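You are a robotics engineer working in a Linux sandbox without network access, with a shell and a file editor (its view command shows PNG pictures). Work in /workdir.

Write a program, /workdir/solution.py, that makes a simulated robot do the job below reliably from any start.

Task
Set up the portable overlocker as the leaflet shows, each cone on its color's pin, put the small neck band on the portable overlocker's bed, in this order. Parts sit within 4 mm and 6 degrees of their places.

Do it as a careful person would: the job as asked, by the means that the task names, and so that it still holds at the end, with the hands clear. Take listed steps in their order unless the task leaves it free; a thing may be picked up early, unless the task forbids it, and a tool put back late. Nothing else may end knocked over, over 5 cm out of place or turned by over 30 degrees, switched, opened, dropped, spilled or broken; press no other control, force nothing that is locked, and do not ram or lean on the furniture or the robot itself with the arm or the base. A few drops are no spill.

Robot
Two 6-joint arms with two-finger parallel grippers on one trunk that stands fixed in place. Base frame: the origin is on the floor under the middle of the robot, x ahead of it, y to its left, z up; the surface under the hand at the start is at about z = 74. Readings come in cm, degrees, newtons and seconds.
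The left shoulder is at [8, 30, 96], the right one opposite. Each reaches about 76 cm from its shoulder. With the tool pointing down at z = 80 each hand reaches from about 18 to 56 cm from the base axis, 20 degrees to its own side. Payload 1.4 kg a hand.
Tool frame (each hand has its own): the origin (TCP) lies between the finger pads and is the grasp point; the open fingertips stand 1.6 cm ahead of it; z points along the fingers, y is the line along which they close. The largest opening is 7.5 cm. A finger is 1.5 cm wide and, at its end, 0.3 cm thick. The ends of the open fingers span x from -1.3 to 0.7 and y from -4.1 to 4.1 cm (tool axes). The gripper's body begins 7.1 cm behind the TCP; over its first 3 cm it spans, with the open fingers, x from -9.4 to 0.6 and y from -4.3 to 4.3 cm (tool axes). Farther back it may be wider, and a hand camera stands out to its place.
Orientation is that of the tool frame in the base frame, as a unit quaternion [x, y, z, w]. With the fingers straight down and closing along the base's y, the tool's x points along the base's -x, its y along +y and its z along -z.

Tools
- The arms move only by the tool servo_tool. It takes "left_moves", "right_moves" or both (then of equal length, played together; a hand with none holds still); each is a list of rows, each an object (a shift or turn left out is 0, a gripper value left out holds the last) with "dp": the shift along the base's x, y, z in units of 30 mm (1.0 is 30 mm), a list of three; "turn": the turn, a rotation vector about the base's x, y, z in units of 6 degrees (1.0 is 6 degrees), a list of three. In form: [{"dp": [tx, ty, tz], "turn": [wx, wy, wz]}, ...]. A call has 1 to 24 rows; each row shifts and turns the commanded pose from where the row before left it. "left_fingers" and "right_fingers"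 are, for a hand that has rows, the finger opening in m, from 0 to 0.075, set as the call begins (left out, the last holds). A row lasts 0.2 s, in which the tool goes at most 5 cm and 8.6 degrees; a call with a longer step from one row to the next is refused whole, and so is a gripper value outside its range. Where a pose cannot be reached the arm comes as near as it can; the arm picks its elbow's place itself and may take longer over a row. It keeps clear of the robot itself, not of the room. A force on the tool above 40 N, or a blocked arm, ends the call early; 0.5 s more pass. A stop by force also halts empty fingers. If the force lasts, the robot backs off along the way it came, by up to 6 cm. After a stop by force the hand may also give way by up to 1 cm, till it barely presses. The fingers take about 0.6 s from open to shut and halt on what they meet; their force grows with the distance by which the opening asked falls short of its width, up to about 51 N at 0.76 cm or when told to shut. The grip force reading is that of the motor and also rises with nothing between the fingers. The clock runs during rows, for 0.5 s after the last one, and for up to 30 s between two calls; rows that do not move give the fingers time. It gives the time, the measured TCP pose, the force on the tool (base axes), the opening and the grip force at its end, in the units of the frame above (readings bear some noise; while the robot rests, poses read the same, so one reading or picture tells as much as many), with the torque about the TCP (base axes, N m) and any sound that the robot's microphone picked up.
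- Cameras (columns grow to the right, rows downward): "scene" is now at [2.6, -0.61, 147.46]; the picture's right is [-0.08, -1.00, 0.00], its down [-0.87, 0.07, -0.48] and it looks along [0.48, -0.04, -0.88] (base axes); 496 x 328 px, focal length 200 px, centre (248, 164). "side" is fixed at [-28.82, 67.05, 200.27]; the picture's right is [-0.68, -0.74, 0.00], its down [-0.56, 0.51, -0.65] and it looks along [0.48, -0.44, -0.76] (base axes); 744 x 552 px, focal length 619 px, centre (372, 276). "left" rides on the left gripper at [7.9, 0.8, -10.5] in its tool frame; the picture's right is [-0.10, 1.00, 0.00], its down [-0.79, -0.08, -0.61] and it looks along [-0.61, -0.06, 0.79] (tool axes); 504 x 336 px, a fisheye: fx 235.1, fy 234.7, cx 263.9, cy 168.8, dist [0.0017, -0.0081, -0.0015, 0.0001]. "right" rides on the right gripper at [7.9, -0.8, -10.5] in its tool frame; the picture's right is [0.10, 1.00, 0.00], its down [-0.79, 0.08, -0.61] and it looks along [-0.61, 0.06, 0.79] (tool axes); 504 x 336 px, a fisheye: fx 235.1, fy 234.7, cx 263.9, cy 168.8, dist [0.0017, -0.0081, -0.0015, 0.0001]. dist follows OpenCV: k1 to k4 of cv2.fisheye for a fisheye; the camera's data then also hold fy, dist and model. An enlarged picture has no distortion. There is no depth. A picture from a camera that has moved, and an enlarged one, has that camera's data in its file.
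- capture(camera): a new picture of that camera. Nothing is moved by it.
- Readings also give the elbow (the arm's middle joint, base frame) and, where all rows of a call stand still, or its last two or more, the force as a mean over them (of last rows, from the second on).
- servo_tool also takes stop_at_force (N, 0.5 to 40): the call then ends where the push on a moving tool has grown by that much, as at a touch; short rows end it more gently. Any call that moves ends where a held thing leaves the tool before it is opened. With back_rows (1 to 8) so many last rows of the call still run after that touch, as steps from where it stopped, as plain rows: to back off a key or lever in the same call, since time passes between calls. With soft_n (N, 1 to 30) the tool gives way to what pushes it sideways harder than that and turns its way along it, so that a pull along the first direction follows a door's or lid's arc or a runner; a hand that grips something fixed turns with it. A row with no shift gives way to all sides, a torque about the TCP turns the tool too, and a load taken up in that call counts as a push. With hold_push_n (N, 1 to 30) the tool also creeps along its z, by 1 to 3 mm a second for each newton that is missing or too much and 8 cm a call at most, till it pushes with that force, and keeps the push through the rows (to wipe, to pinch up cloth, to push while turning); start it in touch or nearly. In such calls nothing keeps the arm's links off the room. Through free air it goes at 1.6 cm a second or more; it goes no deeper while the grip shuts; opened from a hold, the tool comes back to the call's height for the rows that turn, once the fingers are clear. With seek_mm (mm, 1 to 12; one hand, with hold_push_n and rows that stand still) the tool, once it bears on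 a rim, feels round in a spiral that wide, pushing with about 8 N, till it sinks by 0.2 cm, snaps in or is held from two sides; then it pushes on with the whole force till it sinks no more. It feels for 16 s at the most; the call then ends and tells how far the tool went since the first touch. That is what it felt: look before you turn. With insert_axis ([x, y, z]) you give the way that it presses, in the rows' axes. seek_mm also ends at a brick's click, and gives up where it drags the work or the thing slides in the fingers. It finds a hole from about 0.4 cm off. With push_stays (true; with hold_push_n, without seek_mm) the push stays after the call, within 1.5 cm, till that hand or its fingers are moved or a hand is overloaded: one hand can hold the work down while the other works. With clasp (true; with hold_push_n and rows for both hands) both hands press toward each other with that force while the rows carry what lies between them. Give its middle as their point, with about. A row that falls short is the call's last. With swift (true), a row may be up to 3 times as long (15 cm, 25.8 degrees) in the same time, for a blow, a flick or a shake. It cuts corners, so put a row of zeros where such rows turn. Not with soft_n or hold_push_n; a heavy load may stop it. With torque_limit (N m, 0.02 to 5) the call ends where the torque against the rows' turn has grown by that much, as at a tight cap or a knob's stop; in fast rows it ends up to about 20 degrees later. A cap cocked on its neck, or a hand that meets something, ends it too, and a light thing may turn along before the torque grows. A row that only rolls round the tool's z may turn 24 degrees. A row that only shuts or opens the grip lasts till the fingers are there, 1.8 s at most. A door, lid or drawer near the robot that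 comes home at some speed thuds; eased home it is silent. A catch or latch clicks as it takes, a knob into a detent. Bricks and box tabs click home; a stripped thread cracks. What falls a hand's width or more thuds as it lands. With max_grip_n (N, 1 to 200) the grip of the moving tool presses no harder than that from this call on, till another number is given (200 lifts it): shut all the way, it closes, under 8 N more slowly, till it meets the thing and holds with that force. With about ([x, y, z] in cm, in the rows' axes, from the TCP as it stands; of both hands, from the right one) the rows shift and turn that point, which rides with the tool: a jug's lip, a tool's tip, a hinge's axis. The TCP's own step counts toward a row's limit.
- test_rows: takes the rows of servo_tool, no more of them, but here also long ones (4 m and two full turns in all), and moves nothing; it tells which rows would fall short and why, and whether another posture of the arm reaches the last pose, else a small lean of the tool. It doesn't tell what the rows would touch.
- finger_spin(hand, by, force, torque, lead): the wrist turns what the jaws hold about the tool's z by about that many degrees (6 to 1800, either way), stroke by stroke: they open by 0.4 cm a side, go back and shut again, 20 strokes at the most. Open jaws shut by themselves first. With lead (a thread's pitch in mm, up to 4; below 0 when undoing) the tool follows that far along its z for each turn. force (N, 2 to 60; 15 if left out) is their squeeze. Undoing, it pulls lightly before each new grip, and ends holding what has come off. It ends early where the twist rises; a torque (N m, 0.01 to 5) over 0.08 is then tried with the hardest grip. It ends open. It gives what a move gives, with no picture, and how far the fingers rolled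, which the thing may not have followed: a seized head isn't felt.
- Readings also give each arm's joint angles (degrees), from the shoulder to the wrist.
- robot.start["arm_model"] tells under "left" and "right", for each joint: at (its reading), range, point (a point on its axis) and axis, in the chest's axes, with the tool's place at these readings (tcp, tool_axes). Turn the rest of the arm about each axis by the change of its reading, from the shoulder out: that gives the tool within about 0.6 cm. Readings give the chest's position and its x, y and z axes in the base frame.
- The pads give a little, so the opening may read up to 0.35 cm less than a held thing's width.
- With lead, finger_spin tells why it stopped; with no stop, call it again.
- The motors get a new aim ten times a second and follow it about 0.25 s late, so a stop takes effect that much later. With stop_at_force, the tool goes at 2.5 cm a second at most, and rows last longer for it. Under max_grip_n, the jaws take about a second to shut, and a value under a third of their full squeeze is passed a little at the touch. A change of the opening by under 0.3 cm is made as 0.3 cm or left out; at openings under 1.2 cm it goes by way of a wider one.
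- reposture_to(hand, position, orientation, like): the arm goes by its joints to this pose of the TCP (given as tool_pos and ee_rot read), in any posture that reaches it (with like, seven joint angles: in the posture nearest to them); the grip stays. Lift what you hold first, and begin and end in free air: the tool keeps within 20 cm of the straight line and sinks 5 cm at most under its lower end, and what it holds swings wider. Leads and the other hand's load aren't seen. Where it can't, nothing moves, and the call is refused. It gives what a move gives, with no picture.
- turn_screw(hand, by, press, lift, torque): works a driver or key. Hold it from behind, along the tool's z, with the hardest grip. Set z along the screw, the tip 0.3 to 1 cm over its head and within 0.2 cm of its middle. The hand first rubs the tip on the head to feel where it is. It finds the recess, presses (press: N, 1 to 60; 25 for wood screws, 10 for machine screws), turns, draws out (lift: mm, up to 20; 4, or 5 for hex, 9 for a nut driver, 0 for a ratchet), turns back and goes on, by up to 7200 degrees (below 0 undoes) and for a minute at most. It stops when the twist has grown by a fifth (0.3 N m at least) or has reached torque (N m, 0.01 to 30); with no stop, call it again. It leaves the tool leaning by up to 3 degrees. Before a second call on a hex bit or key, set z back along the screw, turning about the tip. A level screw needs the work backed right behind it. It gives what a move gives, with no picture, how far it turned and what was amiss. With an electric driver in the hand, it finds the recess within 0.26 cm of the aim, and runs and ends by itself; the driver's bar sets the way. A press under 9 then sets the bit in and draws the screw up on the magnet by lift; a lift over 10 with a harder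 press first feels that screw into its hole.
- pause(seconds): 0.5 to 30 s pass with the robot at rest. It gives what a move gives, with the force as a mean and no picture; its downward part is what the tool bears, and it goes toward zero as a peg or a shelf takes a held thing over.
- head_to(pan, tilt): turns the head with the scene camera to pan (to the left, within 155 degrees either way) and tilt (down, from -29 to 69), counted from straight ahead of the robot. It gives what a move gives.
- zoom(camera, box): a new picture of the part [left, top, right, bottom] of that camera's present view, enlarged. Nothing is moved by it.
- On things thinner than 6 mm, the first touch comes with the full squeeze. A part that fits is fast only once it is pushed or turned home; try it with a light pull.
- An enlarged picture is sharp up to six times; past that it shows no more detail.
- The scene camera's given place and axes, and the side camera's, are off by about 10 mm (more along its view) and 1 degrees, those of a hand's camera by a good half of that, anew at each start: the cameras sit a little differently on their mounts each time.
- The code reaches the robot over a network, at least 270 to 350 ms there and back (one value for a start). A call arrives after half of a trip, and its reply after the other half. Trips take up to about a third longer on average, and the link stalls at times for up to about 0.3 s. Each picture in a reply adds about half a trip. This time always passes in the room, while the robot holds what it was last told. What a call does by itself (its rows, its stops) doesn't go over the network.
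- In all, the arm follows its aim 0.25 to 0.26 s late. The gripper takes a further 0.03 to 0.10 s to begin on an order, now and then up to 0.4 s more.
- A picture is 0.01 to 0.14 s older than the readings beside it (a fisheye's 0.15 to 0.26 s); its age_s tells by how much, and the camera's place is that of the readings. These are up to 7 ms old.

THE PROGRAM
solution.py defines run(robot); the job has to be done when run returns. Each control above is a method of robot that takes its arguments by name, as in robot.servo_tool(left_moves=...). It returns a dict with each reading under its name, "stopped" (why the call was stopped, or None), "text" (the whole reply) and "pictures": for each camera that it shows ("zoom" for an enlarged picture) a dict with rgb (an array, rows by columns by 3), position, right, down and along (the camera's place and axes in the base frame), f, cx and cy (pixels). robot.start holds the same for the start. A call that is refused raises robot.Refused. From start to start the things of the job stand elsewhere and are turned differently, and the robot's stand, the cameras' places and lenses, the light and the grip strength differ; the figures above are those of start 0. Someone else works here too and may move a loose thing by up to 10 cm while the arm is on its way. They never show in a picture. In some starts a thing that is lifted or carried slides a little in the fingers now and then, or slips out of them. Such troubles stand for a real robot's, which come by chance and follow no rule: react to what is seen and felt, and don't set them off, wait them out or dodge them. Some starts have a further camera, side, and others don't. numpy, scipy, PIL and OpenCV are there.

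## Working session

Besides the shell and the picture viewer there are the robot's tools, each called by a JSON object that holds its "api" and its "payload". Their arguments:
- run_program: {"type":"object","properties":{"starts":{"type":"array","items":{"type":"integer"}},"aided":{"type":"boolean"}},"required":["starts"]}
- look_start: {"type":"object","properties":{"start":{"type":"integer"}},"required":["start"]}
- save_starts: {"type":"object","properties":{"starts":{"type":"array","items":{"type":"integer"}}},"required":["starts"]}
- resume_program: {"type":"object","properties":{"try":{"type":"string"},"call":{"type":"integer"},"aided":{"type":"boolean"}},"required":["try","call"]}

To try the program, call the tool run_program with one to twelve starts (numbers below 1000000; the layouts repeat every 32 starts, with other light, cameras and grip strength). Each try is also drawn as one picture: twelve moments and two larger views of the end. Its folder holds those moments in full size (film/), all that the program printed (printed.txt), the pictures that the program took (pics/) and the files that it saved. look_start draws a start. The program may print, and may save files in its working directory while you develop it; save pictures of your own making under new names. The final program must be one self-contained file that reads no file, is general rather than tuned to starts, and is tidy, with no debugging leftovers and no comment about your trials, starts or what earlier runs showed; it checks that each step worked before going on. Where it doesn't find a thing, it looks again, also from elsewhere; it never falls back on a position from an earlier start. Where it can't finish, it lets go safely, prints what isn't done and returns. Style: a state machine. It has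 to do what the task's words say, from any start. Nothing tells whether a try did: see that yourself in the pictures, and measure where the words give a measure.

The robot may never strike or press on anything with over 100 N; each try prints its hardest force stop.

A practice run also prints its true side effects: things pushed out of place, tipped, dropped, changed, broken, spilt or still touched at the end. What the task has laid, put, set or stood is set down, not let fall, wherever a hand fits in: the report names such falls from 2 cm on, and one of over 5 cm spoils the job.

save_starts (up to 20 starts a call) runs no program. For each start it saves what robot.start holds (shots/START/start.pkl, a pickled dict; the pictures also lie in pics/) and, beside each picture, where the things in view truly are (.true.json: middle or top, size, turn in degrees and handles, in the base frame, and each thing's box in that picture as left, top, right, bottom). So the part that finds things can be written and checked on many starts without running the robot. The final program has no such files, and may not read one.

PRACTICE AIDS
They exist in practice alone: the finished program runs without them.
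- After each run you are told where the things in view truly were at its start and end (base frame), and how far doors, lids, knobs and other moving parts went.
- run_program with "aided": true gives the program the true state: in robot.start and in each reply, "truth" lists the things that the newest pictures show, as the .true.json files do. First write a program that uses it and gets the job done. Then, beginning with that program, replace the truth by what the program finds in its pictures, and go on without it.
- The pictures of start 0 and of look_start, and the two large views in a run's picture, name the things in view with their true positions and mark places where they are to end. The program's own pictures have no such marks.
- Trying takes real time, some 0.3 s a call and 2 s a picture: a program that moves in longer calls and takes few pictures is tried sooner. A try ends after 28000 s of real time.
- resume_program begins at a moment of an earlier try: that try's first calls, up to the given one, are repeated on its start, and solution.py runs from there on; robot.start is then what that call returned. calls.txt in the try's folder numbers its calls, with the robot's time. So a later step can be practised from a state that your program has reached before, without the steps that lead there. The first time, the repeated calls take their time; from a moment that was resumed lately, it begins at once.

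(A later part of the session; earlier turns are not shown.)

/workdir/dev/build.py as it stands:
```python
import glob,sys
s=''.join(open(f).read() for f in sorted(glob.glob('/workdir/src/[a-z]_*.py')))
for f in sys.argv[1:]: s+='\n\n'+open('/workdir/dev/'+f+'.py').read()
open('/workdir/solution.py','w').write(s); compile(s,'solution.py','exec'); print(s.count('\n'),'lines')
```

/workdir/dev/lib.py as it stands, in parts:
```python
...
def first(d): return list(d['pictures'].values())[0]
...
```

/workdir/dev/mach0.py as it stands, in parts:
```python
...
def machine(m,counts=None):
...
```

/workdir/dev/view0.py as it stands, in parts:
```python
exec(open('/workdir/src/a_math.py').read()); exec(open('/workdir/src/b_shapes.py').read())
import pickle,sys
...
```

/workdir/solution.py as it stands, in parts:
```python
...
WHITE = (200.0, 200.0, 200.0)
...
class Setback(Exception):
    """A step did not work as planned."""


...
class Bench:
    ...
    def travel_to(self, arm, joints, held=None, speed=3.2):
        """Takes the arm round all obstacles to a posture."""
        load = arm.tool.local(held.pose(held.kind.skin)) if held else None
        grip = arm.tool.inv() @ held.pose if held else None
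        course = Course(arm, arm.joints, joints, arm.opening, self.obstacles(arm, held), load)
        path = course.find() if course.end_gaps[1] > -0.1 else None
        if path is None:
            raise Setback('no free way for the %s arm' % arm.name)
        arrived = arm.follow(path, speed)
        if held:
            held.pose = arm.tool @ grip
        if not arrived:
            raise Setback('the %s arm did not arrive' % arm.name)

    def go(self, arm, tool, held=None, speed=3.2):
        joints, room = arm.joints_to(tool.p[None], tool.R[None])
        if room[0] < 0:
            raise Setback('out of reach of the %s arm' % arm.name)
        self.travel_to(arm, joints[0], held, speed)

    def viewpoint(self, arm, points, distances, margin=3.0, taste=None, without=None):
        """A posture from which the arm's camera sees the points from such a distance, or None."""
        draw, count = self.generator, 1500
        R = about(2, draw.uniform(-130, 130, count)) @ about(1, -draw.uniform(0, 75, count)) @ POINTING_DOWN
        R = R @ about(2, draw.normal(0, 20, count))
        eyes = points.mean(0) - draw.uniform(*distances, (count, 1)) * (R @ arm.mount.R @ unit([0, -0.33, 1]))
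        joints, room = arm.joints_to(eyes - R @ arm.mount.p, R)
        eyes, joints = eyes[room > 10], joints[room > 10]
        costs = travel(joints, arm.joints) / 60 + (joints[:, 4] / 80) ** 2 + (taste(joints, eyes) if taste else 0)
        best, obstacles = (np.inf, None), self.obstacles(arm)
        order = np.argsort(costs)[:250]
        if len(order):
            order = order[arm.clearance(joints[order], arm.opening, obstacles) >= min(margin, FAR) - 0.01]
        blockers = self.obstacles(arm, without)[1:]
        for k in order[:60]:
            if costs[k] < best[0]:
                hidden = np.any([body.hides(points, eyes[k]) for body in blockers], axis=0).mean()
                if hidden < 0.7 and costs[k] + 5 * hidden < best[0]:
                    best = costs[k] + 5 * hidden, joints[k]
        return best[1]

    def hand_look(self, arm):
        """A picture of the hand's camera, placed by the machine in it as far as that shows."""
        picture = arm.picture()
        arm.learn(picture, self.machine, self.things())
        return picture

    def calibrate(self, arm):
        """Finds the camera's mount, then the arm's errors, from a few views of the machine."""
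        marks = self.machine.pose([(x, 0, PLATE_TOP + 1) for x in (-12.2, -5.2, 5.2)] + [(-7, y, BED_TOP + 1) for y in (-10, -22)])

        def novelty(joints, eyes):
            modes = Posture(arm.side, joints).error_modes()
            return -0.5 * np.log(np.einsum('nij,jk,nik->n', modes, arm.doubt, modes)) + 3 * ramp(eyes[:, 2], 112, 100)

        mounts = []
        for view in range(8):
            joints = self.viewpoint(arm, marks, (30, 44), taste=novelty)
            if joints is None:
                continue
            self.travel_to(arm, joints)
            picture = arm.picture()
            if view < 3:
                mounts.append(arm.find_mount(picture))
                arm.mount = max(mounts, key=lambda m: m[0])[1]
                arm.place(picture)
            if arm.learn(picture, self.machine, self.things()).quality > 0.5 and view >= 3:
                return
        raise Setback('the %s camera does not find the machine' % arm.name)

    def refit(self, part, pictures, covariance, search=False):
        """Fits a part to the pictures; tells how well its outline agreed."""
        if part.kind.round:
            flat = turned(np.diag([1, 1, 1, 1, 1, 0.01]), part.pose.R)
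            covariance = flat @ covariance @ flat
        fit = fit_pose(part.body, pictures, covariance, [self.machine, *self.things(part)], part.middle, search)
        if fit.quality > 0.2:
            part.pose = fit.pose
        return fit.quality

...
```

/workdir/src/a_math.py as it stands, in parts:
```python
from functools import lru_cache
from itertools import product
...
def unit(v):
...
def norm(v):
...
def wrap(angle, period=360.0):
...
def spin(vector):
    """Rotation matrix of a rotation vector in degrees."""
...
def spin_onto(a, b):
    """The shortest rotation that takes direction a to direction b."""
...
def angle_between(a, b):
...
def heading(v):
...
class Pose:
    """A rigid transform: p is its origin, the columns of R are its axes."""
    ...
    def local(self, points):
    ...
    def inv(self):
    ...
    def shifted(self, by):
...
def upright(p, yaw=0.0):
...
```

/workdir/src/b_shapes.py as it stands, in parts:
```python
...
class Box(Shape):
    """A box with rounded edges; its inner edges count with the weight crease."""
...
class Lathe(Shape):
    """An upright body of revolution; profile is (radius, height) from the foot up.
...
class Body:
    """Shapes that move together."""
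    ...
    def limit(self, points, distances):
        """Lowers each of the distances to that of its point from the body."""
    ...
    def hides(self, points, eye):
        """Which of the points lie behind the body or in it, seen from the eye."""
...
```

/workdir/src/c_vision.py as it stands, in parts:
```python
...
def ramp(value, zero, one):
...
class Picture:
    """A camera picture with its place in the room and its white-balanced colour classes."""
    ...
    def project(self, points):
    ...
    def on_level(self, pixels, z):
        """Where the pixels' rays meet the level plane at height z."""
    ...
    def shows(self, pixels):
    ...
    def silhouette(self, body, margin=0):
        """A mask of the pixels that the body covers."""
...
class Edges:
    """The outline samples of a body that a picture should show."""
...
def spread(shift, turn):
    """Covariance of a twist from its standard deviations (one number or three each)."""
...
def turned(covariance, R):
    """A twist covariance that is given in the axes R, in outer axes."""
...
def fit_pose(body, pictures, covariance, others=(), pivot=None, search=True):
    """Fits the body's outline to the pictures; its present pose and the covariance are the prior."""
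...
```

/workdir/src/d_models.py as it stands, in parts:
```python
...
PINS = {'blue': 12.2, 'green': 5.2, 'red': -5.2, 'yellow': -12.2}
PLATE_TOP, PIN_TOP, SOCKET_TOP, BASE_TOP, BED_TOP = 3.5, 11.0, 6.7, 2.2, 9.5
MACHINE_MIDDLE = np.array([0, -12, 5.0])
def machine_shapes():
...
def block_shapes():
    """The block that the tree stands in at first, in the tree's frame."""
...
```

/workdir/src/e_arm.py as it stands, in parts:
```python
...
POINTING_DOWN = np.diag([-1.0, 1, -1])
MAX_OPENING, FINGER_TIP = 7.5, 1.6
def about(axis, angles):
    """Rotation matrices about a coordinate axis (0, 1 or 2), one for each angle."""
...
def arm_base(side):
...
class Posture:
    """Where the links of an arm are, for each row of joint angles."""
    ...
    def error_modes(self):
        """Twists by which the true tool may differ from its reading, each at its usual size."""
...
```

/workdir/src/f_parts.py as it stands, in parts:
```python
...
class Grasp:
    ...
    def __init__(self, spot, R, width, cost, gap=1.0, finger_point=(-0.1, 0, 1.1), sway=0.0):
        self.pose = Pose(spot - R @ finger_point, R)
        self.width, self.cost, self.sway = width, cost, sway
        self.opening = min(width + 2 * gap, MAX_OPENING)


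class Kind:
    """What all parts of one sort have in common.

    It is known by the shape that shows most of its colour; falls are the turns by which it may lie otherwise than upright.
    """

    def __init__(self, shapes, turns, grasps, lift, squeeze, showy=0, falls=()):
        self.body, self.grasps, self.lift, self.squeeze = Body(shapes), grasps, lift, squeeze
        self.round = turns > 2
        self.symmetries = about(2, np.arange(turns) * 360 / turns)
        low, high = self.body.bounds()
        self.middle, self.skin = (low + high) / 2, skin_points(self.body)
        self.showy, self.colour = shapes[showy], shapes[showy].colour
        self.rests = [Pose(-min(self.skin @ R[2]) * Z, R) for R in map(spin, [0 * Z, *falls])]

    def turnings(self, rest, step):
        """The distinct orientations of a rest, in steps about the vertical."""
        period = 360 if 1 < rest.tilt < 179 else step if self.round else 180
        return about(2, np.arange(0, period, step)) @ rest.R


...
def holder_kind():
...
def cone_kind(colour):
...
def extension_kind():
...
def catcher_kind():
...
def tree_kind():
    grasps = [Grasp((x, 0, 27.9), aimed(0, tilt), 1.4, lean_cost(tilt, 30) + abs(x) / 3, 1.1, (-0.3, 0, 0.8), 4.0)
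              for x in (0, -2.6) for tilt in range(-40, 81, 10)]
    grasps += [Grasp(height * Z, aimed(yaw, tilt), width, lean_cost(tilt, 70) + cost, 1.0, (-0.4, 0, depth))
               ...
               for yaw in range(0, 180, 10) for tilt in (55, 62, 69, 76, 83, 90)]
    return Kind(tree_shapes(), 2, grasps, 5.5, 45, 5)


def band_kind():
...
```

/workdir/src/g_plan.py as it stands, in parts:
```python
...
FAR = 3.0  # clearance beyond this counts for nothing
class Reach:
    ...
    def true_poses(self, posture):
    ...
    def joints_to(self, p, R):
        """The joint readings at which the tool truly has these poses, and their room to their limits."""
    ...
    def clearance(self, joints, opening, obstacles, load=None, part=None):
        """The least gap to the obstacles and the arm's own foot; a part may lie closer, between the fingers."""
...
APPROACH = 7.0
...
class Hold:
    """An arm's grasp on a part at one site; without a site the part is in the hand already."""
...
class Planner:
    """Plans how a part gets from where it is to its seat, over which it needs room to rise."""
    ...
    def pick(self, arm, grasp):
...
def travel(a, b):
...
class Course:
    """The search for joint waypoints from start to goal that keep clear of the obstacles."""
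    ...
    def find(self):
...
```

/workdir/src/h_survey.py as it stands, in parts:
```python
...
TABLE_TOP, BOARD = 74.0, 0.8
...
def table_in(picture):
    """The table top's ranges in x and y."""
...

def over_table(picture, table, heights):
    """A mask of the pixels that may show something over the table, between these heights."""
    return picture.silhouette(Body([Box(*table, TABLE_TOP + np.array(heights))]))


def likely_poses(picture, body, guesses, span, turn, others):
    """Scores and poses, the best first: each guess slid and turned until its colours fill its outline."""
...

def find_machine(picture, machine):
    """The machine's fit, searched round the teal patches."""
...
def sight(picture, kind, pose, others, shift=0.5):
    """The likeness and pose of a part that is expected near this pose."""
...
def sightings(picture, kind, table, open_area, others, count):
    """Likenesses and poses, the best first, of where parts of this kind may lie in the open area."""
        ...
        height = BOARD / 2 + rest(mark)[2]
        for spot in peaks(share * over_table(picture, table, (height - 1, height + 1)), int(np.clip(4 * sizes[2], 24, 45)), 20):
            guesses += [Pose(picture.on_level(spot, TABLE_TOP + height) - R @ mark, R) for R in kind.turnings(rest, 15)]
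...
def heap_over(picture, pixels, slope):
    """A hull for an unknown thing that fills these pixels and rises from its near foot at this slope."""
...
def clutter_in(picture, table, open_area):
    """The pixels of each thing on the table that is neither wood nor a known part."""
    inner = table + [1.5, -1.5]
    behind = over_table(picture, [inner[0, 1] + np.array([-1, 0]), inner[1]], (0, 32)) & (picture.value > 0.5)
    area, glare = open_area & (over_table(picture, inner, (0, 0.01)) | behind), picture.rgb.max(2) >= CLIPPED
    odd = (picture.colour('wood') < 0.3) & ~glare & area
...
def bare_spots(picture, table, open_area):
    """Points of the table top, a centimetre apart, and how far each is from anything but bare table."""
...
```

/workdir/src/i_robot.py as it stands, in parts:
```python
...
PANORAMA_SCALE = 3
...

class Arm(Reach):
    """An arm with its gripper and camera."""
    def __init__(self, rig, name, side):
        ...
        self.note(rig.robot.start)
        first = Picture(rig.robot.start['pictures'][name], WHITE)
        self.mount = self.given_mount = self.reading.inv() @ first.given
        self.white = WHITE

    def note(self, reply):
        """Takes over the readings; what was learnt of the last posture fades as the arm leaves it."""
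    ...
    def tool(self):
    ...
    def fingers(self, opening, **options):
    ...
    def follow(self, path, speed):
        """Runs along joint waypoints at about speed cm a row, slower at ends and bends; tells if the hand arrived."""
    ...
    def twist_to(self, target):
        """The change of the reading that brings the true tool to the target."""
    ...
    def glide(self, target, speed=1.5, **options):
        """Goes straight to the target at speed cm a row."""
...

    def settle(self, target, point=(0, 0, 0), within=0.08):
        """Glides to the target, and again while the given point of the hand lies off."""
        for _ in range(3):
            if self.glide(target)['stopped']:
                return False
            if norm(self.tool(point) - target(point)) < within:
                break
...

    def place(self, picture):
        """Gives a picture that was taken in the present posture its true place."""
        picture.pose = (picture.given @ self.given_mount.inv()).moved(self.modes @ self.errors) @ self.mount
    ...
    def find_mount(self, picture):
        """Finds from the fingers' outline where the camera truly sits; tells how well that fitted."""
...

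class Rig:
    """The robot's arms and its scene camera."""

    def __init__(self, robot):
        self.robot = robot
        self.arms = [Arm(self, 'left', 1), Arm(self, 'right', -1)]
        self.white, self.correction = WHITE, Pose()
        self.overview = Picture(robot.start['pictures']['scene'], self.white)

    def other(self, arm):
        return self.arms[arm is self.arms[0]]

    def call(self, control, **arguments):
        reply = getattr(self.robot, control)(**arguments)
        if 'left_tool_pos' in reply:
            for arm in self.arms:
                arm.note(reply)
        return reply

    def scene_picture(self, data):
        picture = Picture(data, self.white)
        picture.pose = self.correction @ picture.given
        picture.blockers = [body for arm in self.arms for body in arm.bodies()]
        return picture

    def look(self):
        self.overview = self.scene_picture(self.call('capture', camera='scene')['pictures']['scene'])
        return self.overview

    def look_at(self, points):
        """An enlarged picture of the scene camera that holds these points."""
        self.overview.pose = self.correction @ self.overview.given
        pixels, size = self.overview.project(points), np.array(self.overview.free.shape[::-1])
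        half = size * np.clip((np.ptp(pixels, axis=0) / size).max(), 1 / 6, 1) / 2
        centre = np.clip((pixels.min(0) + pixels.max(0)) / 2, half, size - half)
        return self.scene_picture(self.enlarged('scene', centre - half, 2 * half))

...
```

View /workdir/shots/12/pics/000_side.png

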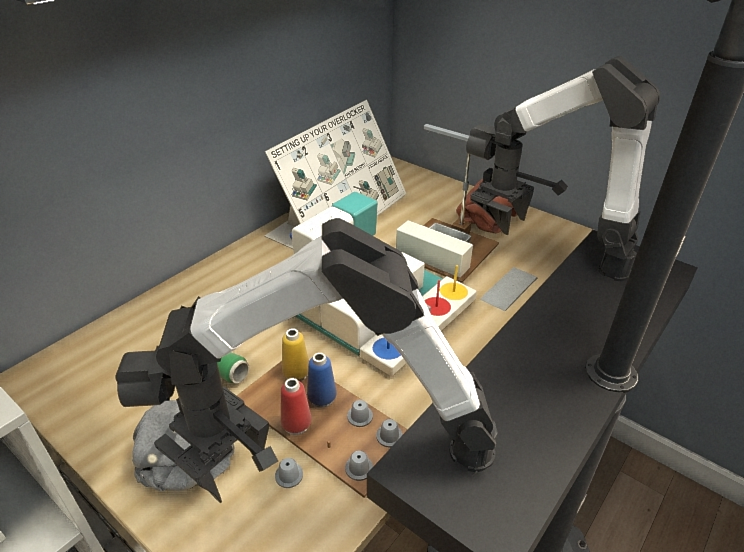

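```bash
cd /workdir && python - <<'E'
s=open('src/h_survey.py').read()
a=s.index("def over_table("); b=s.index("def likely_poses")
s=s[:a]+'''def over_table(picture, table, height=0.0):
    """A mask of the pixels that show what lies over the table at this height."""
    rows, columns = picture.free.shape
    spots = picture.on_level(np.dstack(np.meshgrid(np.arange(1, columns, 3), np.arange(1, rows, 3))), TABLE_TOP + height)
    inside = ((spots[..., :2] > table[:, 0]) & (spots[..., :2] < table[:, 1])).all(2)
    return cv2.resize(inside.astype(np.uint8), (columns, rows), interpolation=cv2.INTER_NEAREST) > 0


'''+s[b:]
s=s.replace("over_table(picture, table, (height - 1, height + 1))","over_table(picture, table, height)")
s=s.replace("behind = over_table(picture, [inner[0, 1] + np.array([-1, 0]), inner[1]], (0, 32)) & (picture.value > 0.5)","backdrop = Body([Box(inner[0, 1] + np.array([-1, 0]), inner[1], (TABLE_TOP, TABLE_TOP + 32))])\n    behind = picture.silhouette(backdrop) & (picture.value > 0.5)")
s=s.replace(", (0, 0.01))",")")
open('src/h_survey.py','w').write(s)

s=open('src/i_robot.py').read()
s=s.replace('''        first = Picture(rig.robot.start['pictures'][name], WHITE)
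        self.mount = self.given_mount = self.reading.inv() @ first.given
        self.white = WHITE
''','''        self.mount = self.given_mount = self.reading.inv() @ Picture(rig.robot.start['pictures'][name]).given
        self.white, self.calibrated = None, False
''')
s=s.replace('''    def settle(self, target, point=(0, 0, 0), within=0.08):
        """Glides to the target, and again while the given point of the hand lies off."""
        for _ in range(3):
            if self.glide(target)['stopped']:
                return False
''','''    def settle(self, target, point=(0, 0, 0), within=0.08, **options):
        """Glides to the target, and again while the given point of the hand lies off."""
        for _ in range(3):
            if self.glide(target, **options)['stopped']:
                return False
''')
s=s.replace('''    def place(self, picture):
        """Gives''','''    def close_up(self, picture, point, half):
        """An enlargement round a point of the picture that was just taken."""
        centre = np.clip(picture.project(point), half, np.array(picture.free.shape[::-1]) - half)
        enlarged = Picture(self.rig.enlarged(self.name, centre - half, 2 * half), picture.white)
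        enlarged.blockers = list(picture.blockers)
        self.place(enlarged)
        return enlarged

    def place(self, picture):
        """Gives''')
a=s.index("class Rig:")
s=s[:a]+'''class Rig:
    """The robot's arms and its scene camera."""

    def __init__(self, robot):
        self.robot = robot
        self.arms = [Arm(self, 'left', 1), Arm(self, 'right', -1)]
        self.askew = Pose()  # the scene camera's true pose in its given one

    def other(self, arm):
        return self.arms[arm is self.arms[0]]

    def call(self, control, **arguments):
        reply = getattr(self.robot, control)(**arguments)
        if 'left_tool_pos' in reply:
            for arm in self.arms:
                arm.note(reply)
        return reply

    def enlarged(self, camera, corner, size):
        return self.call('zoom', camera=camera, box=[float(v) for v in np.r_[corner, corner + size]])['pictures']['zoom']

    def panorama(self, points):
        """One sharp picture of the scene camera that holds these points, put together from enlarged ones."""
        whole = Picture(self.call('capture', camera='scene')['pictures']['scene'])
        pixels, size = whole.project(points), np.array(whole.free.shape[::-1])
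        low, high = np.clip(pixels.min(0), 0, size), np.clip(pixels.max(0), 0, size)
        tile = size / PANORAMA_SCALE
        counts = np.clip(np.ceil((high - low) / tile - 0.1), 1, PANORAMA_SCALE).astype(int)
        corner = np.clip((low + high - counts * tile) / 2, 0, size - counts * tile)
        tiles = [[self.enlarged('scene', corner + tile * (column, row), tile) for column in range(counts[0])]
                 for row in range(counts[1])]
        picture = Picture({**tiles[0][0], 'rgb': np.vstack([np.hstack([exposed_like(whole, t) for t in row]) for row in tiles])})
        picture.pose = picture.given @ self.askew
        picture.blockers = [body for arm in self.arms for body in arm.bodies()]
        return picture
'''
s=s.replace('''class Arm(Reach):''','''def exposed_like(whole, tile):
    """The pixels of an enlarged picture, made as bright as they are in the whole one."""
    rgb, scale = np.asarray(tile['rgb'], np.float32), tile['f'] / whole.f[0]
    warp = np.c_[scale * np.eye(2), np.array([tile['cx'], tile['cy']]) - 0.5 - scale * whole.c]
    model = cv2.warpAffine(whole.image, warp, rgb.shape[1::-1], borderMode=cv2.BORDER_REPLICATE)
    wanted, present = (cv2.GaussianBlur(image.mean(2), (0, 0), 25) + 1 for image in (model, rgb))
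    return np.clip(rgb * (wanted / present)[..., None], 0, 255).astype(np.uint8)


class Arm(Reach):''')
open('src/i_robot.py','w').write(s)
E
cat > src/j_bench.py <<'E'


# --------------------------------------------------------------------------- what is known of the bench

PARKED = np.array([0, -25, 55, 75, 0, 0.0])
HEAD_TILT = 55
FIELD = [(x, y, z) for x, z in ((17, TABLE_TOP), (80, TABLE_TOP), (66, TABLE_TOP + 29)) for y in (-80, 80)]


class Setback(Exception):
    """A step did not work as planned."""


class Part:
    """A thing of the job: loose, in an arm's hand at its grip, or in its seat on the machine."""

    def __init__(self, name, kind):
        self.name, self.kind, self.pose = name, kind, None
        self.arm = self.grasp = self.grip = self.seat = None
        self.score, self.seen_close = 0.0, False

    @property
    def body(self):
        return self.kind.body.at(self.pose)

    @property
    def middle(self):
        return self.pose(self.kind.middle)

    def ride(self):
        """Moves the part to where the hand has it now."""
        self.pose = self.arm.tool @ self.grip


class Bench:
    """The table with all on it, as the cameras show it."""

    def __init__(self, robot, parts):
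        self.rig, self.parts = Rig(robot), parts
        self.machine = self.table = self.block = None
        self.heaps, self.low_heaps, self.spots = [], [], None
        self.room = Body([Box((0, 130), (-130, 130), (60, TABLE_TOP)), Box((-9, 15.5), (-45, 45), (60, 84)),
                          Lathe(-5.5, 0, [(4.5, 80), (4.5, 160)])])
        self.generator = np.random.default_rng(0)
        self.heaps_yield = False

    def things(self, without=None):
        """The parts and the tree's block."""
        bodies = [part.body for part in self.parts if part.pose and part is not without]
        in_block = self.block and without and without.pose and norm(without.pose.p[:2] - self.block.pose.p[:2]) < 1.5
        return bodies + ([self.block] if self.block and not in_block else [])

    def scenery(self, without=None):
        heaps = self.low_heaps if self.heaps_yield else self.heaps
        return [self.room, *([self.machine] if self.machine else []), *self.things(without), *heaps]

    def obstacles(self, arm, without=None):
        other = self.rig.other(arm)
        return self.scenery(without) + [other.body(other.joints, other.opening)]

    def load(self, arm):
        return next((part for part in self.parts if part.arm is arm), None)

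    # ----- moving through free space

    def travel_to(self, arm, joints, speed=3.2):
        """Takes the arm round all obstacles to a posture."""
        held = self.load(arm)
        course = Course(arm, arm.joints, joints, arm.opening, self.obstacles(arm, held), held and held.grip(held.kind.skin))
        path = course.find() if course.end_gaps[1] > -0.3 else None
        if path is None:
            raise Setback('no free way for the %s arm' % arm.name)
        arrived = arm.follow(path, speed)
        if held:
            held.ride()
        if not arrived:
            raise Setback('the %s arm did not arrive' % arm.name)

    def go(self, arm, tool):
        joints, room = arm.joints_to(tool.p[None], tool.R[None])
        if room[0] < -1:
            raise Setback('out of reach of the %s arm' % arm.name)
        self.travel_to(arm, joints[0])

    def unfold(self, arm):
        """Draws the hand back and up before anything is known of the table."""
        arm.fingers(3.0)
        foot = arm_base(arm.side) * [1, 1, 0]
        arm.glide(Pose(foot + 24 * unit((arm.tool.p - foot) * [1, 1, 0]) + max(arm.tool.p[2], 91) * Z, arm.tool.R), 2.5)
        arm.glide(arm.tool.shifted(12 * Z), 2.5)
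        if not arm.follow([arm.joints, np.r_[arm.joints[0], PARKED[1:]], PARKED], 3.2):
            raise Setback('the %s arm did not get clear of the table' % arm.name)

    def park(self, arm):
        if travel(arm.joints, PARKED) > 3:
            self.travel_to(arm, PARKED)

    # ----- the scene camera

    def survey(self):
        """Finds the machine, the loose parts and what else is on the table."""
        picture = self.rig.panorama(FIELD)
        self.locate_machine(picture)
        if self.table is None:
            self.table = table_in(picture)
            (_, far), (right, left) = self.table
            self.room = Body(self.room.shapes + [Box((-60, 130), (right - 30, right), (0, 200)),
                                                 Box((30, 130), (left + 5, left + 30), (0, 200)),
                                                 Box((far, far + 30), (-130, 130), (0, 200))])
        for part in self.parts:
            if part.pose and not part.seat and not part.arm:
                score, pose = sight(picture, part.kind, part.pose, [self.machine, *self.things(part)])
                part.pose, part.seen_close = pose if score > max(0.65 * part.score, 0.3) else None, False
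        self.locate_lost(picture)
        area = self.unexplained(picture)
        blobs = clutter_in(picture, self.table, area)
        self.heaps, self.low_heaps = ([heap_over(picture, pixels, slope) for pixels in blobs] for slope in (2.2, 0.5))
        self.spots = bare_spots(picture, self.table, area)
        return picture

    def locate_machine(self, picture):
        """Finds the machine; the first time, its standing level on the table tells how the camera sits."""
        body = self.machine or Body(machine_shapes())
        fit = self.machine and fit_pose(body, [picture], spread(0.3, 0.4), self.things(), body.pose(MACHINE_MIDDLE), False)
        if not fit or fit.quality < 0.6:
            fit = find_machine(picture, body)
            if not fit or fit.quality < 0.45:
                raise Setback('the overlocker is not in sight')
            fit = fit_pose(body.at(fit.pose), [picture], spread(0.7, 1), pivot=fit.pose(MACHINE_MIDDLE), search=False)
        level = upright(np.r_[fit.pose(MACHINE_MIDDLE)[:2], TABLE_TOP + MACHINE_MIDDLE[2]], fit.pose.yaw) @ Pose(-MACHINE_MIDDLE)
        if not self.machine:
            picture.pose = level @ fit.pose.inv() @ picture.pose
            self.rig.askew = picture.given.inv() @ picture.pose
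        if not self.machine or norm(level.p - body.pose.p) > 0.4 or abs(wrap(level.yaw - body.pose.yaw)) > 0.8:
            self.machine = body.at(level)
        for part in self.parts:
            if part.seat:
                part.pose = self.machine.pose @ part.seat

    def unexplained(self, picture):
        return ~np.any([picture.silhouette(body, 3) for body in [self.machine, *self.things(), *picture.blockers]], axis=0)

    def locate_lost(self, picture):
        """Searches the picture for the parts whose places are not known."""
        for kind in dict.fromkeys(part.kind for part in self.parts if not part.pose):
            lost = [part for part in self.parts if part.kind is kind and not part.pose]
            for score, pose in sightings(picture, kind, self.table, self.unexplained(picture), [self.machine, *self.things()], len(lost)):
                middle = pose(kind.middle)
                if lost and score > 0.33 and all(norm(middle - part.middle) > 3 for part in self.parts if part.pose):
                    part = lost.pop()
                    part.pose, part.score, part.seen_close = pose, score, False
                    if kind.stand and pose.tilt < 10:
                        self.block = Body(kind.stand, pose)

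    # ----- the hands' cameras

    def viewpoint(self, arm, points, distances, taste=None, without=None):
        """A posture from which the arm's camera sees the points from such a distance, or None."""
        draw, count = self.generator, 2000
        R = about(2, draw.uniform(-130, 130, count)) @ about(1, -draw.uniform(0, 85, count)) @ POINTING_DOWN
        R = R @ about(2, draw.normal(0, 20, count))
        eyes = points.mean(0) - draw.uniform(*distances, (count, 1)) * (R @ arm.mount.R @ unit([0, -0.33, 1]))
        joints, room = arm.joints_to(eyes - R @ arm.mount.p, R)
        eyes, joints = eyes[room > 10], joints[room > 10]
        costs = travel(joints, arm.joints) / 60 + (joints[:, 4] / 80) ** 2 + (taste(joints, eyes) if taste else 0)
        best, order = (np.inf, None), np.argsort(costs)[:300]
        if len(order):
            order = order[arm.clearance(joints[order], arm.opening, self.obstacles(arm)) >= FAR - 0.01]
        blockers = self.obstacles(arm, without)[1:]
        for k in order[:60]:
            if costs[k] < best[0]:
                hidden = np.any([body.hides(points, eyes[k]) for body in blockers], axis=0).mean()
                if hidden < 0.7 and costs[k] + 5 * hidden < best[0]:
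                    best = costs[k] + 5 * hidden, joints[k]
        return best[1]

    def hand_look(self, arm):
        """A picture of the hand's camera, placed by the machine in it as far as that shows."""
        picture, held = arm.picture(), self.load(arm)
        arm.learn(picture, self.machine, self.things())
        if held:
            held.ride()
        return picture

    def calibrate(self, arm):
        """Finds the camera's mount and colour cast, then the arm's errors, from a few views of the machine."""
        marks = self.machine.pose([(x, 0, PLATE_TOP + 1) for x in (-12.2, -5.2, 5.2)] + [(-7, y, BED_TOP + 1) for y in (-10, -22)])

        def novelty(joints, eyes):
            modes = Posture(arm.side, joints).error_modes()
            return -0.5 * np.log(np.einsum('nij,jk,nik->n', modes, arm.doubt, modes)) + 3 * ramp(eyes[:, 2], 112, 100)

        mounts, whites, good = [], [], 0
        arm.fingers(3.0)
        for view in range(9):
            joints = self.viewpoint(arm, marks, (30, 44 + 3 * view), novelty)
            if joints is None:
                continue
            self.travel_to(arm, joints)
            picture = arm.picture()
            whites.append(picture.white)
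            if len(mounts) < 3:
                mounts.append(arm.find_mount(picture))
                arm.mount = max(mounts, key=lambda m: m[0])[1]
                arm.place(picture)
            good += arm.learn(picture, self.machine, self.things()).quality > 0.5
            if good == 4:
                arm.white, arm.calibrated = np.median(whites, 0), True
                return
        raise Setback('the %s camera does not find the machine' % arm.name)

    def refit(self, part, pictures, covariance, search=False):
        """Fits a part to the pictures; tells how well its outline agreed."""
        if part.kind.round:
            flat = turned(np.diag([1, 1, 1, 1, 1, 0.01]), part.pose.R)
            covariance = flat @ covariance @ flat
        fit = fit_pose(part.body, pictures, covariance, [self.machine, *self.things(part)], part.middle, search)
        if fit.quality > 0.25:
            part.pose = fit.pose
            if part.arm:
                part.grip = part.arm.tool.inv() @ part.pose
        return fit.quality

    def table_stops(self, part):
        """Poses in which the part may be put down on bare table near where it is."""
        (points, room), kind, chosen = self.spots, part.kind, []
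        needed = np.hypot(*np.sort(np.ptp(kind.skin, axis=0))[1:] / 2) + 1.5
        distance = np.linalg.norm(points - part.middle, axis=1) + 3 * np.abs(points[:, 0] - 35)
        for point in points[np.argsort(distance)][room[np.argsort(distance)] > needed]:
            if len(chosen) < 4 and all(norm(point - other) > 7 for other in chosen):
                chosen.append(point)
        return [Pose(point + rest.p - R @ kind.middle * [1, 1, 0], R)
                for point in chosen for rest in kind.rests if not kind.stand for R in kind.turnings(rest, 30)]

    def air_stops(self, part):
        """Poses in free air between the arms, where one may hand the part to the other."""
        kind, stops = part.kind, []
        for x, y, R in product((27, 34), (-20, -8, 4, 16), kind.turnings(kind.rests[0], 30)):
            pose = Pose((x, y, TABLE_TOP + 23) - R @ kind.middle, R)
            gaps = np.full(len(kind.skin), FAR)
            for body in self.scenery(part):
                body.limit(pose(kind.skin), gaps)
            if gaps.min() >= FAR:
                stops.append(pose)
        return stops
E
cat > src/k_skills.py <<'E'


# --------------------------------------------------------------------------- the skills

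class Hands(Bench):
    """What the arms can do with the parts."""

    def approach(self, part, arm, grasp, site):
        """Brings the open hand before the part and finds the part from there; tells if it lies as planned."""
        arm.fingers(grasp.opening, max_grip_n=200)
        self.go(arm, site.tool.shifted(site.way))
        before, tilt = part.pose, 7 if part.kind.round else 1.5
        doubt = spread(0.3, 2) if part.seen_close else spread((0.6, 0.6, 0.4), (tilt, tilt, 3))
        if self.refit(part, [self.hand_look(arm)], doubt, search=True) < 0.35:
            raise Setback('the %s is not where it was' % part.name)
        as_planned = norm(part.middle - before(part.kind.middle)) < 1.2 and norm(before.twist_to(part.pose)[3:]) < 7
        as_planned, part.seen_close = as_planned or part.seen_close, True
        return as_planned

    def close_in(self, part, arm, hold, way):
        """Brings the open hand by sight to its hold, a pose in the part's frame."""
        if not arm.settle((part.pose @ hold).shifted(0.38 * way), within=0.2):
            raise Setback('the hand did not get to the %s' % part.name)
        if self.refit(part, [self.hand_look(arm)], spread(0.2, 1.5)) < 0.35:
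            raise Setback('the %s is not where it was' % part.name)
        if not arm.settle(part.pose @ hold, within=0.15, stop_at_force=12):
            raise Setback('the hand met something at the %s' % part.name)

    def grip(self, part, arm, grasp, hold):
        """Shuts the fingers on the part, which is then this arm's load."""
        arm.fingers(0, max_grip_n=part.kind.squeeze)
        if abs(arm.opening - grasp.width) > 0.7:
            raise Setback('the grasp missed the %s' % part.name)
        centring = (hold.inv()(part.kind.middle) - arm.tool.local(part.middle))[1] * Y
        part.arm, part.grasp, part.grip = arm, grasp, (arm.tool.inv() @ part.pose).shifted(centring)
        part.ride()

    def lift(self, part, height):
        stopped = part.arm.glide(part.arm.tool.shifted(height * Z), 0.8)['stopped']
        part.ride()
        if stopped:
            raise Setback('the %s did not come up' % part.name)

    def let_go(self, part, way):
        """Opens the hand and draws it back."""
        arm, opening = part.arm, part.grasp.opening
        arm.fingers(opening)
        part.arm = part.grasp = part.grip = None
        self.withdraw(arm, way)

    def withdraw(self, arm, way):
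        if arm.glide(arm.tool.shifted(way), 1.2)['stopped']:
            raise Setback('the %s hand met something as it drew back' % arm.name)

    def see_held(self, part, search=False):
        """Finds with the hand's own camera how the part lies in it."""
        arm = part.arm
        if abs(arm.opening - part.grasp.width) > 0.8:
            raise Setback('the %s has slipped' % part.name)
        picture = self.hand_look(arm)
        for width in (1, 3):
            doubt = turned(spread(width * np.array([0.25, 0.08, 0.25]), width * np.array([1.5, 3, 1.5])), arm.tool.R)
            if self.refit(part, [picture], doubt, search or width > 1) > 0.45:
                return
        raise Setback('the %s is not in the hand as it was' % part.name)

    def watcher(self, part, point):
        """A way to find the held part's foot near the point from two sides, with the other hand's camera."""
        arm, postures, bearings = self.rig.other(part.arm), [], []
        marks = point + np.outer([0.3, 1.2, 2.2], Z)

        def taste(joints, eyes):
            views = unit(eyes - point)
            alike = sum(ramp(views @ bearing, 0.6, 0.95) for bearing in bearings)
            return 6 * alike + 2 * ramp(views[:, 2], 0.6, 0.95) + np.linalg.norm(eyes - point, axis=1) / 12

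        for _ in range(2):
            joints = self.viewpoint(arm, marks, (14, 34), taste, part)
            if joints is not None:
                p, R = arm.true_poses(Posture(arm.side, joints))
                postures.append(joints)
                bearings.append(unit(Pose(p[0], R[0])(arm.mount.p) - point))
        if not postures:
            return lambda: self.see_held(part)

        def watch():
            pictures = [part.arm.picture()] if len(postures) < 2 else []
            for joints in sorted(postures, key=lambda posture: travel(posture, arm.joints)):
                if travel(joints, arm.joints) > 1.5:
                    self.travel_to(arm, joints)
                picture = self.hand_look(arm)
                pictures += [picture, arm.close_up(picture, point + 1.5 * Z, 60)]
            if self.refit(part, pictures, spread(0.4, 1.5), search=True) < 0.3:
                raise Setback('the %s is not in the hand as it was' % part.name)

        return watch

    @staticmethod
    def tool_for(part, goal, near):
        """The tool pose, close to near in its turn, that puts the held part at the goal."""
        now = near.R @ part.grip.R
        if part.kind.round:
            R = spin_onto(now[:, 2], goal.R[:, 2]) @ now
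        else:
            R = max(goal.R @ part.kind.symmetries, key=lambda option: np.trace(option.T @ now))
        return Pose(goal.p, R) @ part.grip.inv()

    def line_up(self, part, goal, within, look):
        """Brings the held part to the goal by sight."""
        for _ in range(4):
            target = self.tool_for(part, goal, part.arm.tool)
            miss = part.pose.twist_to(target @ part.grip)
            if norm(miss[:2]) < within and abs(miss[2]) < 0.3 and norm(miss[3:]) < 1.5:
                return
            if not part.arm.settle(target, part.grip.p, 0.7 * within):
                raise Setback('the %s did not get over its place' % part.name)
            part.ride()
            look()

    def lower(self, part, goal, force):
        """Lowers the held part till it rests; tells how far over the goal that is."""
        part.arm.glide(self.tool_for(part, goal.shifted(-0.3 * Z), part.arm.tool), 0.45, stop_at_force=force)
        part.ride()
        return part.pose.p[2] - goal.p[2]

    def insert(self, part, step, goal):
        """Lines the held part up over its guide and lowers it to its seat; where it meets the rim, it tries again."""
        over = goal.shifted((step.mouth + 0.7) * Z)
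        look = self.watcher(part, goal.p + step.mouth * Z) if step.watched else lambda: self.see_held(part)
        for attempt in range(7):
            shift = 0.2 * (attempt > 1) * spin(Z * 144 * attempt) @ X
            if attempt or step.watched:
                look()
            self.line_up(part, over.shifted(shift), step.play, look)
            for force in (5, 8, 12):
                height = self.lower(part, goal.shifted(shift), force)
                if height < step.drop + 0.35:
                    return
                if abs(height - step.mouth) < 0.5:
                    break
            self.lift(part, max(step.mouth + 0.7 - height, 0.3))
        raise Setback('the %s does not go in' % part.name)
E
cat > src/l_job.py <<'E'


# --------------------------------------------------------------------------- the job

class Step:
    """A part of this kind goes to its seat, a pose in the machine's frame.

    It meets its guide mouth above the seat, has to be within play there, and is let go at most drop above the seat.
    The other hand watches a part that is held far from its foot.
    """

    def __init__(self, name, kind, seat, mouth, play, drop=0.0, watched=False):
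        self.name, self.kind, self.seat = name, kind, seat
        self.mouth, self.play, self.drop, self.watched = mouth, play, drop, watched
        self.part, self.setbacks = None, 0


def leaflet():
    """The stages of the job in their order; within a stage the order is free."""
    holder = holder_kind()
    return [
        [Step('bed extension', extension_kind(), upright((-13.1, -17, BASE_TOP), 90), 1.4, 0.08, drop=1.4)],
        [Step('trim catcher', catcher_kind(), Pose((9.6, -29.55, 0.9)), 1.3, 0.1)],
        [Step('cone holder', holder, Pose((x, 0, PLATE_TOP)), 7.5, 0.1) for x in PINS.values()],
        [Step(colour + ' cone', cone_kind(colour), Pose((x, 0, 3.9)), 7.1, 0.25) for colour, x in PINS.items()],
        [Step('thread tree', tree_kind(), Pose((0, 0, PLATE_TOP)), 3.2, 0.1, watched=True)],
        [Step('neck band', band_kind(), upright((-11, -17, BED_TOP), 90), 1.0, 0.5)]]


State = Enum('State', 'START SURVEY CALIBRATE PLAN APPROACH GRASP CARRY SEAT SET_DOWN HAND_OVER CHECK RECOVER GIVE_UP END')
SETBACKS_A_STEP = 8


class Job:
    """The state machine; each state has a method that does its work and returns the next state."""

    def __init__(self, robot):
        self.robot, self.stages = robot, leaflet()
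        self.steps = [step for stage in self.stages for step in stage]
        self.hands = Hands(robot, [Part(step.name, step.kind) for step in self.steps])
        self.arms = self.hands.rig.arms
        self.step, self.part, self.leg = self.steps[0], None, None

    def run(self):
        state = State.START
        while state is not State.END:
            try:
                state = getattr(self, state.name.lower())()
            except (Setback, self.robot.Refused) as trouble:
                print('setback:', trouble)
                self.step.setbacks += 1
                state = (State.END if state is State.GIVE_UP else
                         State.GIVE_UP if self.step.setbacks > SETBACKS_A_STEP else State.RECOVER)
        undone = [step.name for step in self.steps if not step.part]
        print('not done: ' + ', '.join(undone) if undone else 'all done')

    @property
    def goal(self):
        return self.hands.machine.pose @ self.step.seat

    def start(self):
        for arm in self.arms:
            self.hands.unfold(arm)
        self.hands.rig.call('head_to', pan=0, tilt=HEAD_TILT)
        return State.SURVEY

    def survey(self):
        for arm in sorted(self.arms, key=lambda arm: self.hands.load(arm) is not None):
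            self.hands.park(arm)
        self.hands.survey()
        if all(step.part for step in self.steps):
            return State.END
        return State.PLAN if all(arm.calibrated for arm in self.arms) else State.CALIBRATE

    def calibrate(self):
        for arm in self.arms[::-1]:
            if not arm.calibrated:
                self.hands.calibrate(arm)
                self.hands.park(arm)
        return State.PLAN

    def plan(self):
        """Chooses the next step of the present stage, a part for it, and the first leg of its way."""
        hands = self.hands
        steps = next(open_steps for stage in self.stages for open_steps in [[s for s in stage if not s.part]] if open_steps)
        busy = [part for part in hands.parts if part.arm or part.seen_close and part.pose and not part.seat]
        for hands.heaps_yield, self.step in product((False, True), steps):
            parts = [part for part in busy or hands.parts if part.kind is self.step.kind and part.pose and not part.seat]
            for self.part in sorted(parts, key=lambda part: -part.pose.p[0]):
                self.leg = self.first_leg()
                if self.leg:
                    return State.CARRY if self.part.arm else State.APPROACH
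        self.step = steps[0]
        raise Setback('no way to bring the %s to its place' % self.step.name)

    def first_leg(self):
        hands, part, step = self.hands, self.part, self.step
        held = part.arm and Hold(part.arm, part.grasp.at(part.grip.inv()), None, 0.0)
        planner = Planner(self.arms, part.kind, part.pose, self.goal.shifted(step.drop * Z), step.mouth - step.drop + 1,
                          hands.scenery(part), held)
        return planner.plan(hands.table_stops(part), hands.air_stops(part))

    def approach(self):
        leg = self.leg
        self.hands.park(self.hands.rig.other(leg.arm))
        self.hold = self.part.pose.inv() @ leg.pick.tool
        return State.GRASP if self.hands.approach(self.part, leg.arm, leg.grasp, leg.pick) else State.PLAN

    def grasp(self):
        hands, part, leg = self.hands, self.part, self.leg
        hands.close_in(part, leg.arm, self.hold, leg.pick.way)
        hands.grip(part, leg.arm, leg.grasp, self.hold)
        hands.lift(part, part.kind.lift)
        hands.see_held(part, search=True)
        return State.CARRY

    def carry(self):
        hands, part, leg = self.hands, self.part, self.leg
        hands.park(hands.rig.other(leg.arm))
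        rise = self.step.mouth - self.step.drop + 2 if leg.final else 0 if leg.taker else part.kind.lift
        hands.go(leg.arm, hands.tool_for(part, leg.target.shifted(rise * Z), leg.place.tool))
        hands.see_held(part, search=True)
        return State.SEAT if leg.final else State.HAND_OVER if leg.taker else State.SET_DOWN

    def seat(self):
        self.hands.insert(self.part, self.step, self.goal)
        self.hands.let_go(self.part, self.leg.place.way)
        return State.CHECK

    def check(self):
        """Looks whether the part that was let go sits in its seat."""
        hands, part, goal = self.hands, self.part, self.goal
        part.pose, part.seen_close = part.pose.shifted(-self.step.drop * Z), False
        quality = hands.refit(part, [hands.hand_look(self.leg.arm)], spread((0.25, 0.25, 0.4), 2), search=True)
        miss = goal.local(part.middle) - part.kind.middle
        turn = 0 if part.kind.round else wrap(part.pose.yaw - goal.yaw, 180)
        if quality < 0.3 or norm(miss[:2]) > 0.45 or abs(miss[2]) > 0.6 or max(part.pose.tilt, abs(turn)) > 6:
            raise Setback('the %s does not sit in its place' % part.name)
        self.step.part, part.seat, part.pose = part, self.step.seat, goal
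        return State.SURVEY

    def set_down(self):
        for force in (5, 8):
            if self.hands.lower(self.part, self.leg.target, force) < 0.4:
                break
        self.hands.let_go(self.part, self.leg.place.way)
        self.part.score = 0.0
        return State.SURVEY

    def hand_over(self):
        hands, part, giver, taker = self.hands, self.part, self.leg.arm, self.leg.taker
        hold, opening = self.leg.target.inv() @ taker.site.tool, part.grasp.opening
        if not part.kind.round and (part.pose.R.T @ self.leg.target.R)[0, 0] < 0:
            hold = Pose(R=spin(180 * Z)) @ hold
        part.seen_close = False
        hands.approach(part, taker.arm, taker.grasp, taker.site)
        hands.close_in(part, taker.arm, hold, taker.site.way)
        hands.grip(part, taker.arm, taker.grasp, hold)
        giver.fingers(opening)
        hands.withdraw(giver, self.leg.place.way)
        hands.see_held(part, search=True)
        hands.park(giver)
        return State.PLAN

    def recover(self):
        """Frees a hand that holds nothing, or no longer does."""
        for arm in self.arms:
            held = self.hands.load(arm)
            if held and arm.opening < 0.5 * held.grasp.width:
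                held.arm = held.grasp = held.grip = held.pose = None
            if not self.hands.load(arm):
                arm.fingers(max(arm.opening + 1.5, 3.0), max_grip_n=200)
        return State.SURVEY

    def give_up(self):
        return State.END


def run(robot):
    Job(robot).run()
E
python - <<'E'
s=open('/workdir/src/a_math.py').read()
s=s.replace("from functools import lru_cache","from copy import copy\nfrom enum import Enum\nfrom functools import lru_cache")
open('/workdir/src/a_math.py','w').write(s)
s=open('/workdir/src/f_parts.py').read()
s=s.replace('''        self.opening = min(width + 2 * gap, MAX_OPENING)
''','''        self.opening = min(width + 2 * gap, MAX_OPENING)

    def at(self, pose):
        """The same grasp as it truly came about."""
        other = copy(self)
        other.pose = pose
        return other
''')
s=s.replace('''    It is known by the shape that shows most of its colour; falls are the turns by which it may lie otherwise than upright.
''','''    It is known by the shape that shows most of its colour; falls are the turns by which it may lie otherwise than upright.
    A part with a stand cannot stand upright without it.
''')
s=s.replace("showy=0, falls=()):","showy=0, falls=(), stand=None):").replace("        self.round = turns > 2\n","        self.round, self.stand = turns > 2, stand\n")
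s=s.replace("grasps, 5.5, 45, 5)","grasps, 5.5, 45, 5, stand=block_shapes())")
open('/workdir/src/f_parts.py','w').write(s)
E
cat > dev/dbg.py <<'E'
import pickle,time,traceback,os
np.set_printoptions(suppress=True,precision=2,linewidth=200)
T0=time.time(); DBG={'n':0,'truth':None,'calls':0}; LOGF=open('log.txt','w')
def say(*a): print(f'[{DBG["calls"]}|{DBG.get("clock",0):.0f}|{time.time()-T0:.0f}]',*a,flush=True,file=LOGF)
_call=Rig.call
def call(self,control,**kw):
    try: r=_call(self,control,**kw)
    except Exception as e: say('REFUSED',control,e); raise
    DBG['calls']+=1; DBG['clock']=r.get('clock',DBG.get('clock',0))
    if r.get('truth') and r.get('pictures'): DBG['truth']=r['truth']
    if r.get('stopped'): say('STOPPED',str(r['stopped'])[:110])
    if 'sound' in r.get('text','').lower(): say('SOUND',[l for l in r['text'].split('\n') if 'sound' in l.lower()])
    DBG['last']=r
    return r
Rig.call=call
def overlay(pic,bodies,tag,others=(),scale=2):
    im=cv2.resize((255*(pic.rgb[...,::-1]/255.)**.75).astype(np.uint8),None,fx=scale,fy=scale,interpolation=cv2.INTER_CUBIC)
    for b in bodies:
        e=Edges(pic,b,[o for o in bodies if o is not b]+list(others),b.pose.p)
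        for u,w in zip(e.pixels,e.crease):
            cv2.circle(im,tuple(np.round(((u+.5)*scale-.5)*8).astype(int)),6,(255,255,0) if w else (255,0,255),-1,cv2.LINE_AA,3)
    cv2.imwrite(f'o{DBG["calls"]:04d}_{tag}.jpg',im,[1,85])
def true_machine():
    for t in DBG['truth'] or []:
        if 'top' in t: DBG['M']=upright(t['top'],t['yaw'])@Pose((11,17,-9.5))
    return DBG.get('M')
def versus(bench,part):
    M=true_machine()
    if M is None: return ''
    mine=bench.machine.pose.local(part.middle); C=[t for t in DBG['truth'] if t['name'].split()[-1]==part.name.split()[-1] and 'centre' in t]
    if not C: return 'untold'
    t=min(C,key=lambda t:norm(M.local(t['centre'])-mine))
    return f"err {mine-M.local(t['centre'])} true tilt {t.get('tilt')} yaw {t.get('yaw')}"
_refit=Bench.refit
def refit(self,part,pictures,cov,search=False):
    b=part.pose; q=_refit(self,part,pictures,cov,search); d=b.twist_to(part.pose)
    say(f'refit {part.name} q{q:.2f} at',self.machine.pose.local(part.pose.p),f't{part.pose.tilt:.1f} y{part.pose.yaw:.1f} d{norm(d[:3]):.2f}/{norm(d[3:]):.1f}',versus(self,part))
    for i,p in enumerate(pictures): overlay(p,[part.body,self.machine],part.name.split()[-1]+str(i),self.things(part))
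    return q
Bench.refit=refit
_learn=Arm.learn
def learn(self,pic,lm,others):
    b=self.tool; f=_learn(self,pic,lm,others); d=b.twist_to(self.tool)
    if (f.quality<.5 and f.agreed>15) or norm(d[:3])>.3 or norm(d[3:])>.6 or not self.calibrated: say(f'learn {self.name} q{f.quality:.2f} n{f.agreed:.0f}',d)
    if not self.calibrated: overlay(pic,[lm],'cal',others,1)
    return f
Arm.learn=learn
_fm=Arm.find_mount
def fm(self,pic):
    q,m=_fm(self,pic); say(f'mount {self.name} q{q:.2f}',self.given_mount.twist_to(m),pic.white); return q,m
Arm.find_mount=fm
_survey=Bench.survey
def survey(self):
    p=_survey(self); overlay(p,[self.machine]+[q.body for q in self.parts if q.pose],'survey',scale=1)
    lost=[q.name for q in self.parts if not q.pose]; say('survey M',self.machine.pose.p,f'{self.machine.pose.yaw:.1f}','lost',lost,'heaps',len(self.heaps))
    return p
Bench.survey=survey
_lower=Hands.lower
def lower(self,part,goal,force):
    h=_lower(self,part,goal,force); say(f'lower F{force} h {h:.2f}',goal.local(part.pose.p)[:2],part.arm.force); return h
Hands.lower=lower
_grip=Hands.grip
def grip(self,part,arm,grasp,hold):
    try: _grip(self,part,arm,grasp,hold)
    finally: say('grip',arm.opening,'of',grasp.width)
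Hands.grip=grip
def traced(name):
    f=getattr(Job,name)
    def g(self):
        if name not in('plan','survey'): say('==',name.upper(),self.step.name)
        try: r=f(self)
        except Setback as e: say('!! SETBACK',e); raise
        if name=='plan':
            l=self.leg; d=lambda s:s and f'{s.cost:.1f}(t{angle_between(s.tool.R[:,2],-Z):.0f} h{heading(s.tool.R[:,2]):.0f})'
            say(f'== PLAN {self.step.name} {l.cost:.1f} {l.arm.name} w{l.grasp.width}',self.part.pose.p,d(l.pick),d(l.place),'final' if l.final else f'via {l.target.p} {l.target.yaw:.0f}/{l.target.tilt:.0f}','air' if l.taker else '','yield' if self.hands.heaps_yield else '')
        return r
    setattr(Job,name,g)
for _s in State:
    if _s is not State.END: traced(_s.name.lower())
def txt(r): return (r['text'].split('clock')[0]+'|'+r['text'].split('head pan')[1][20:]).replace('\n',' ')[:600]
_run=run
def run(robot):
    try: _run(robot)
    finally: print(f'real {time.time()-T0:.0f}s, cpu {time.process_time():.0f}s, {DBG["calls"]} calls')
E
python dev/build.py dbg
```

```text
2263 lines
```

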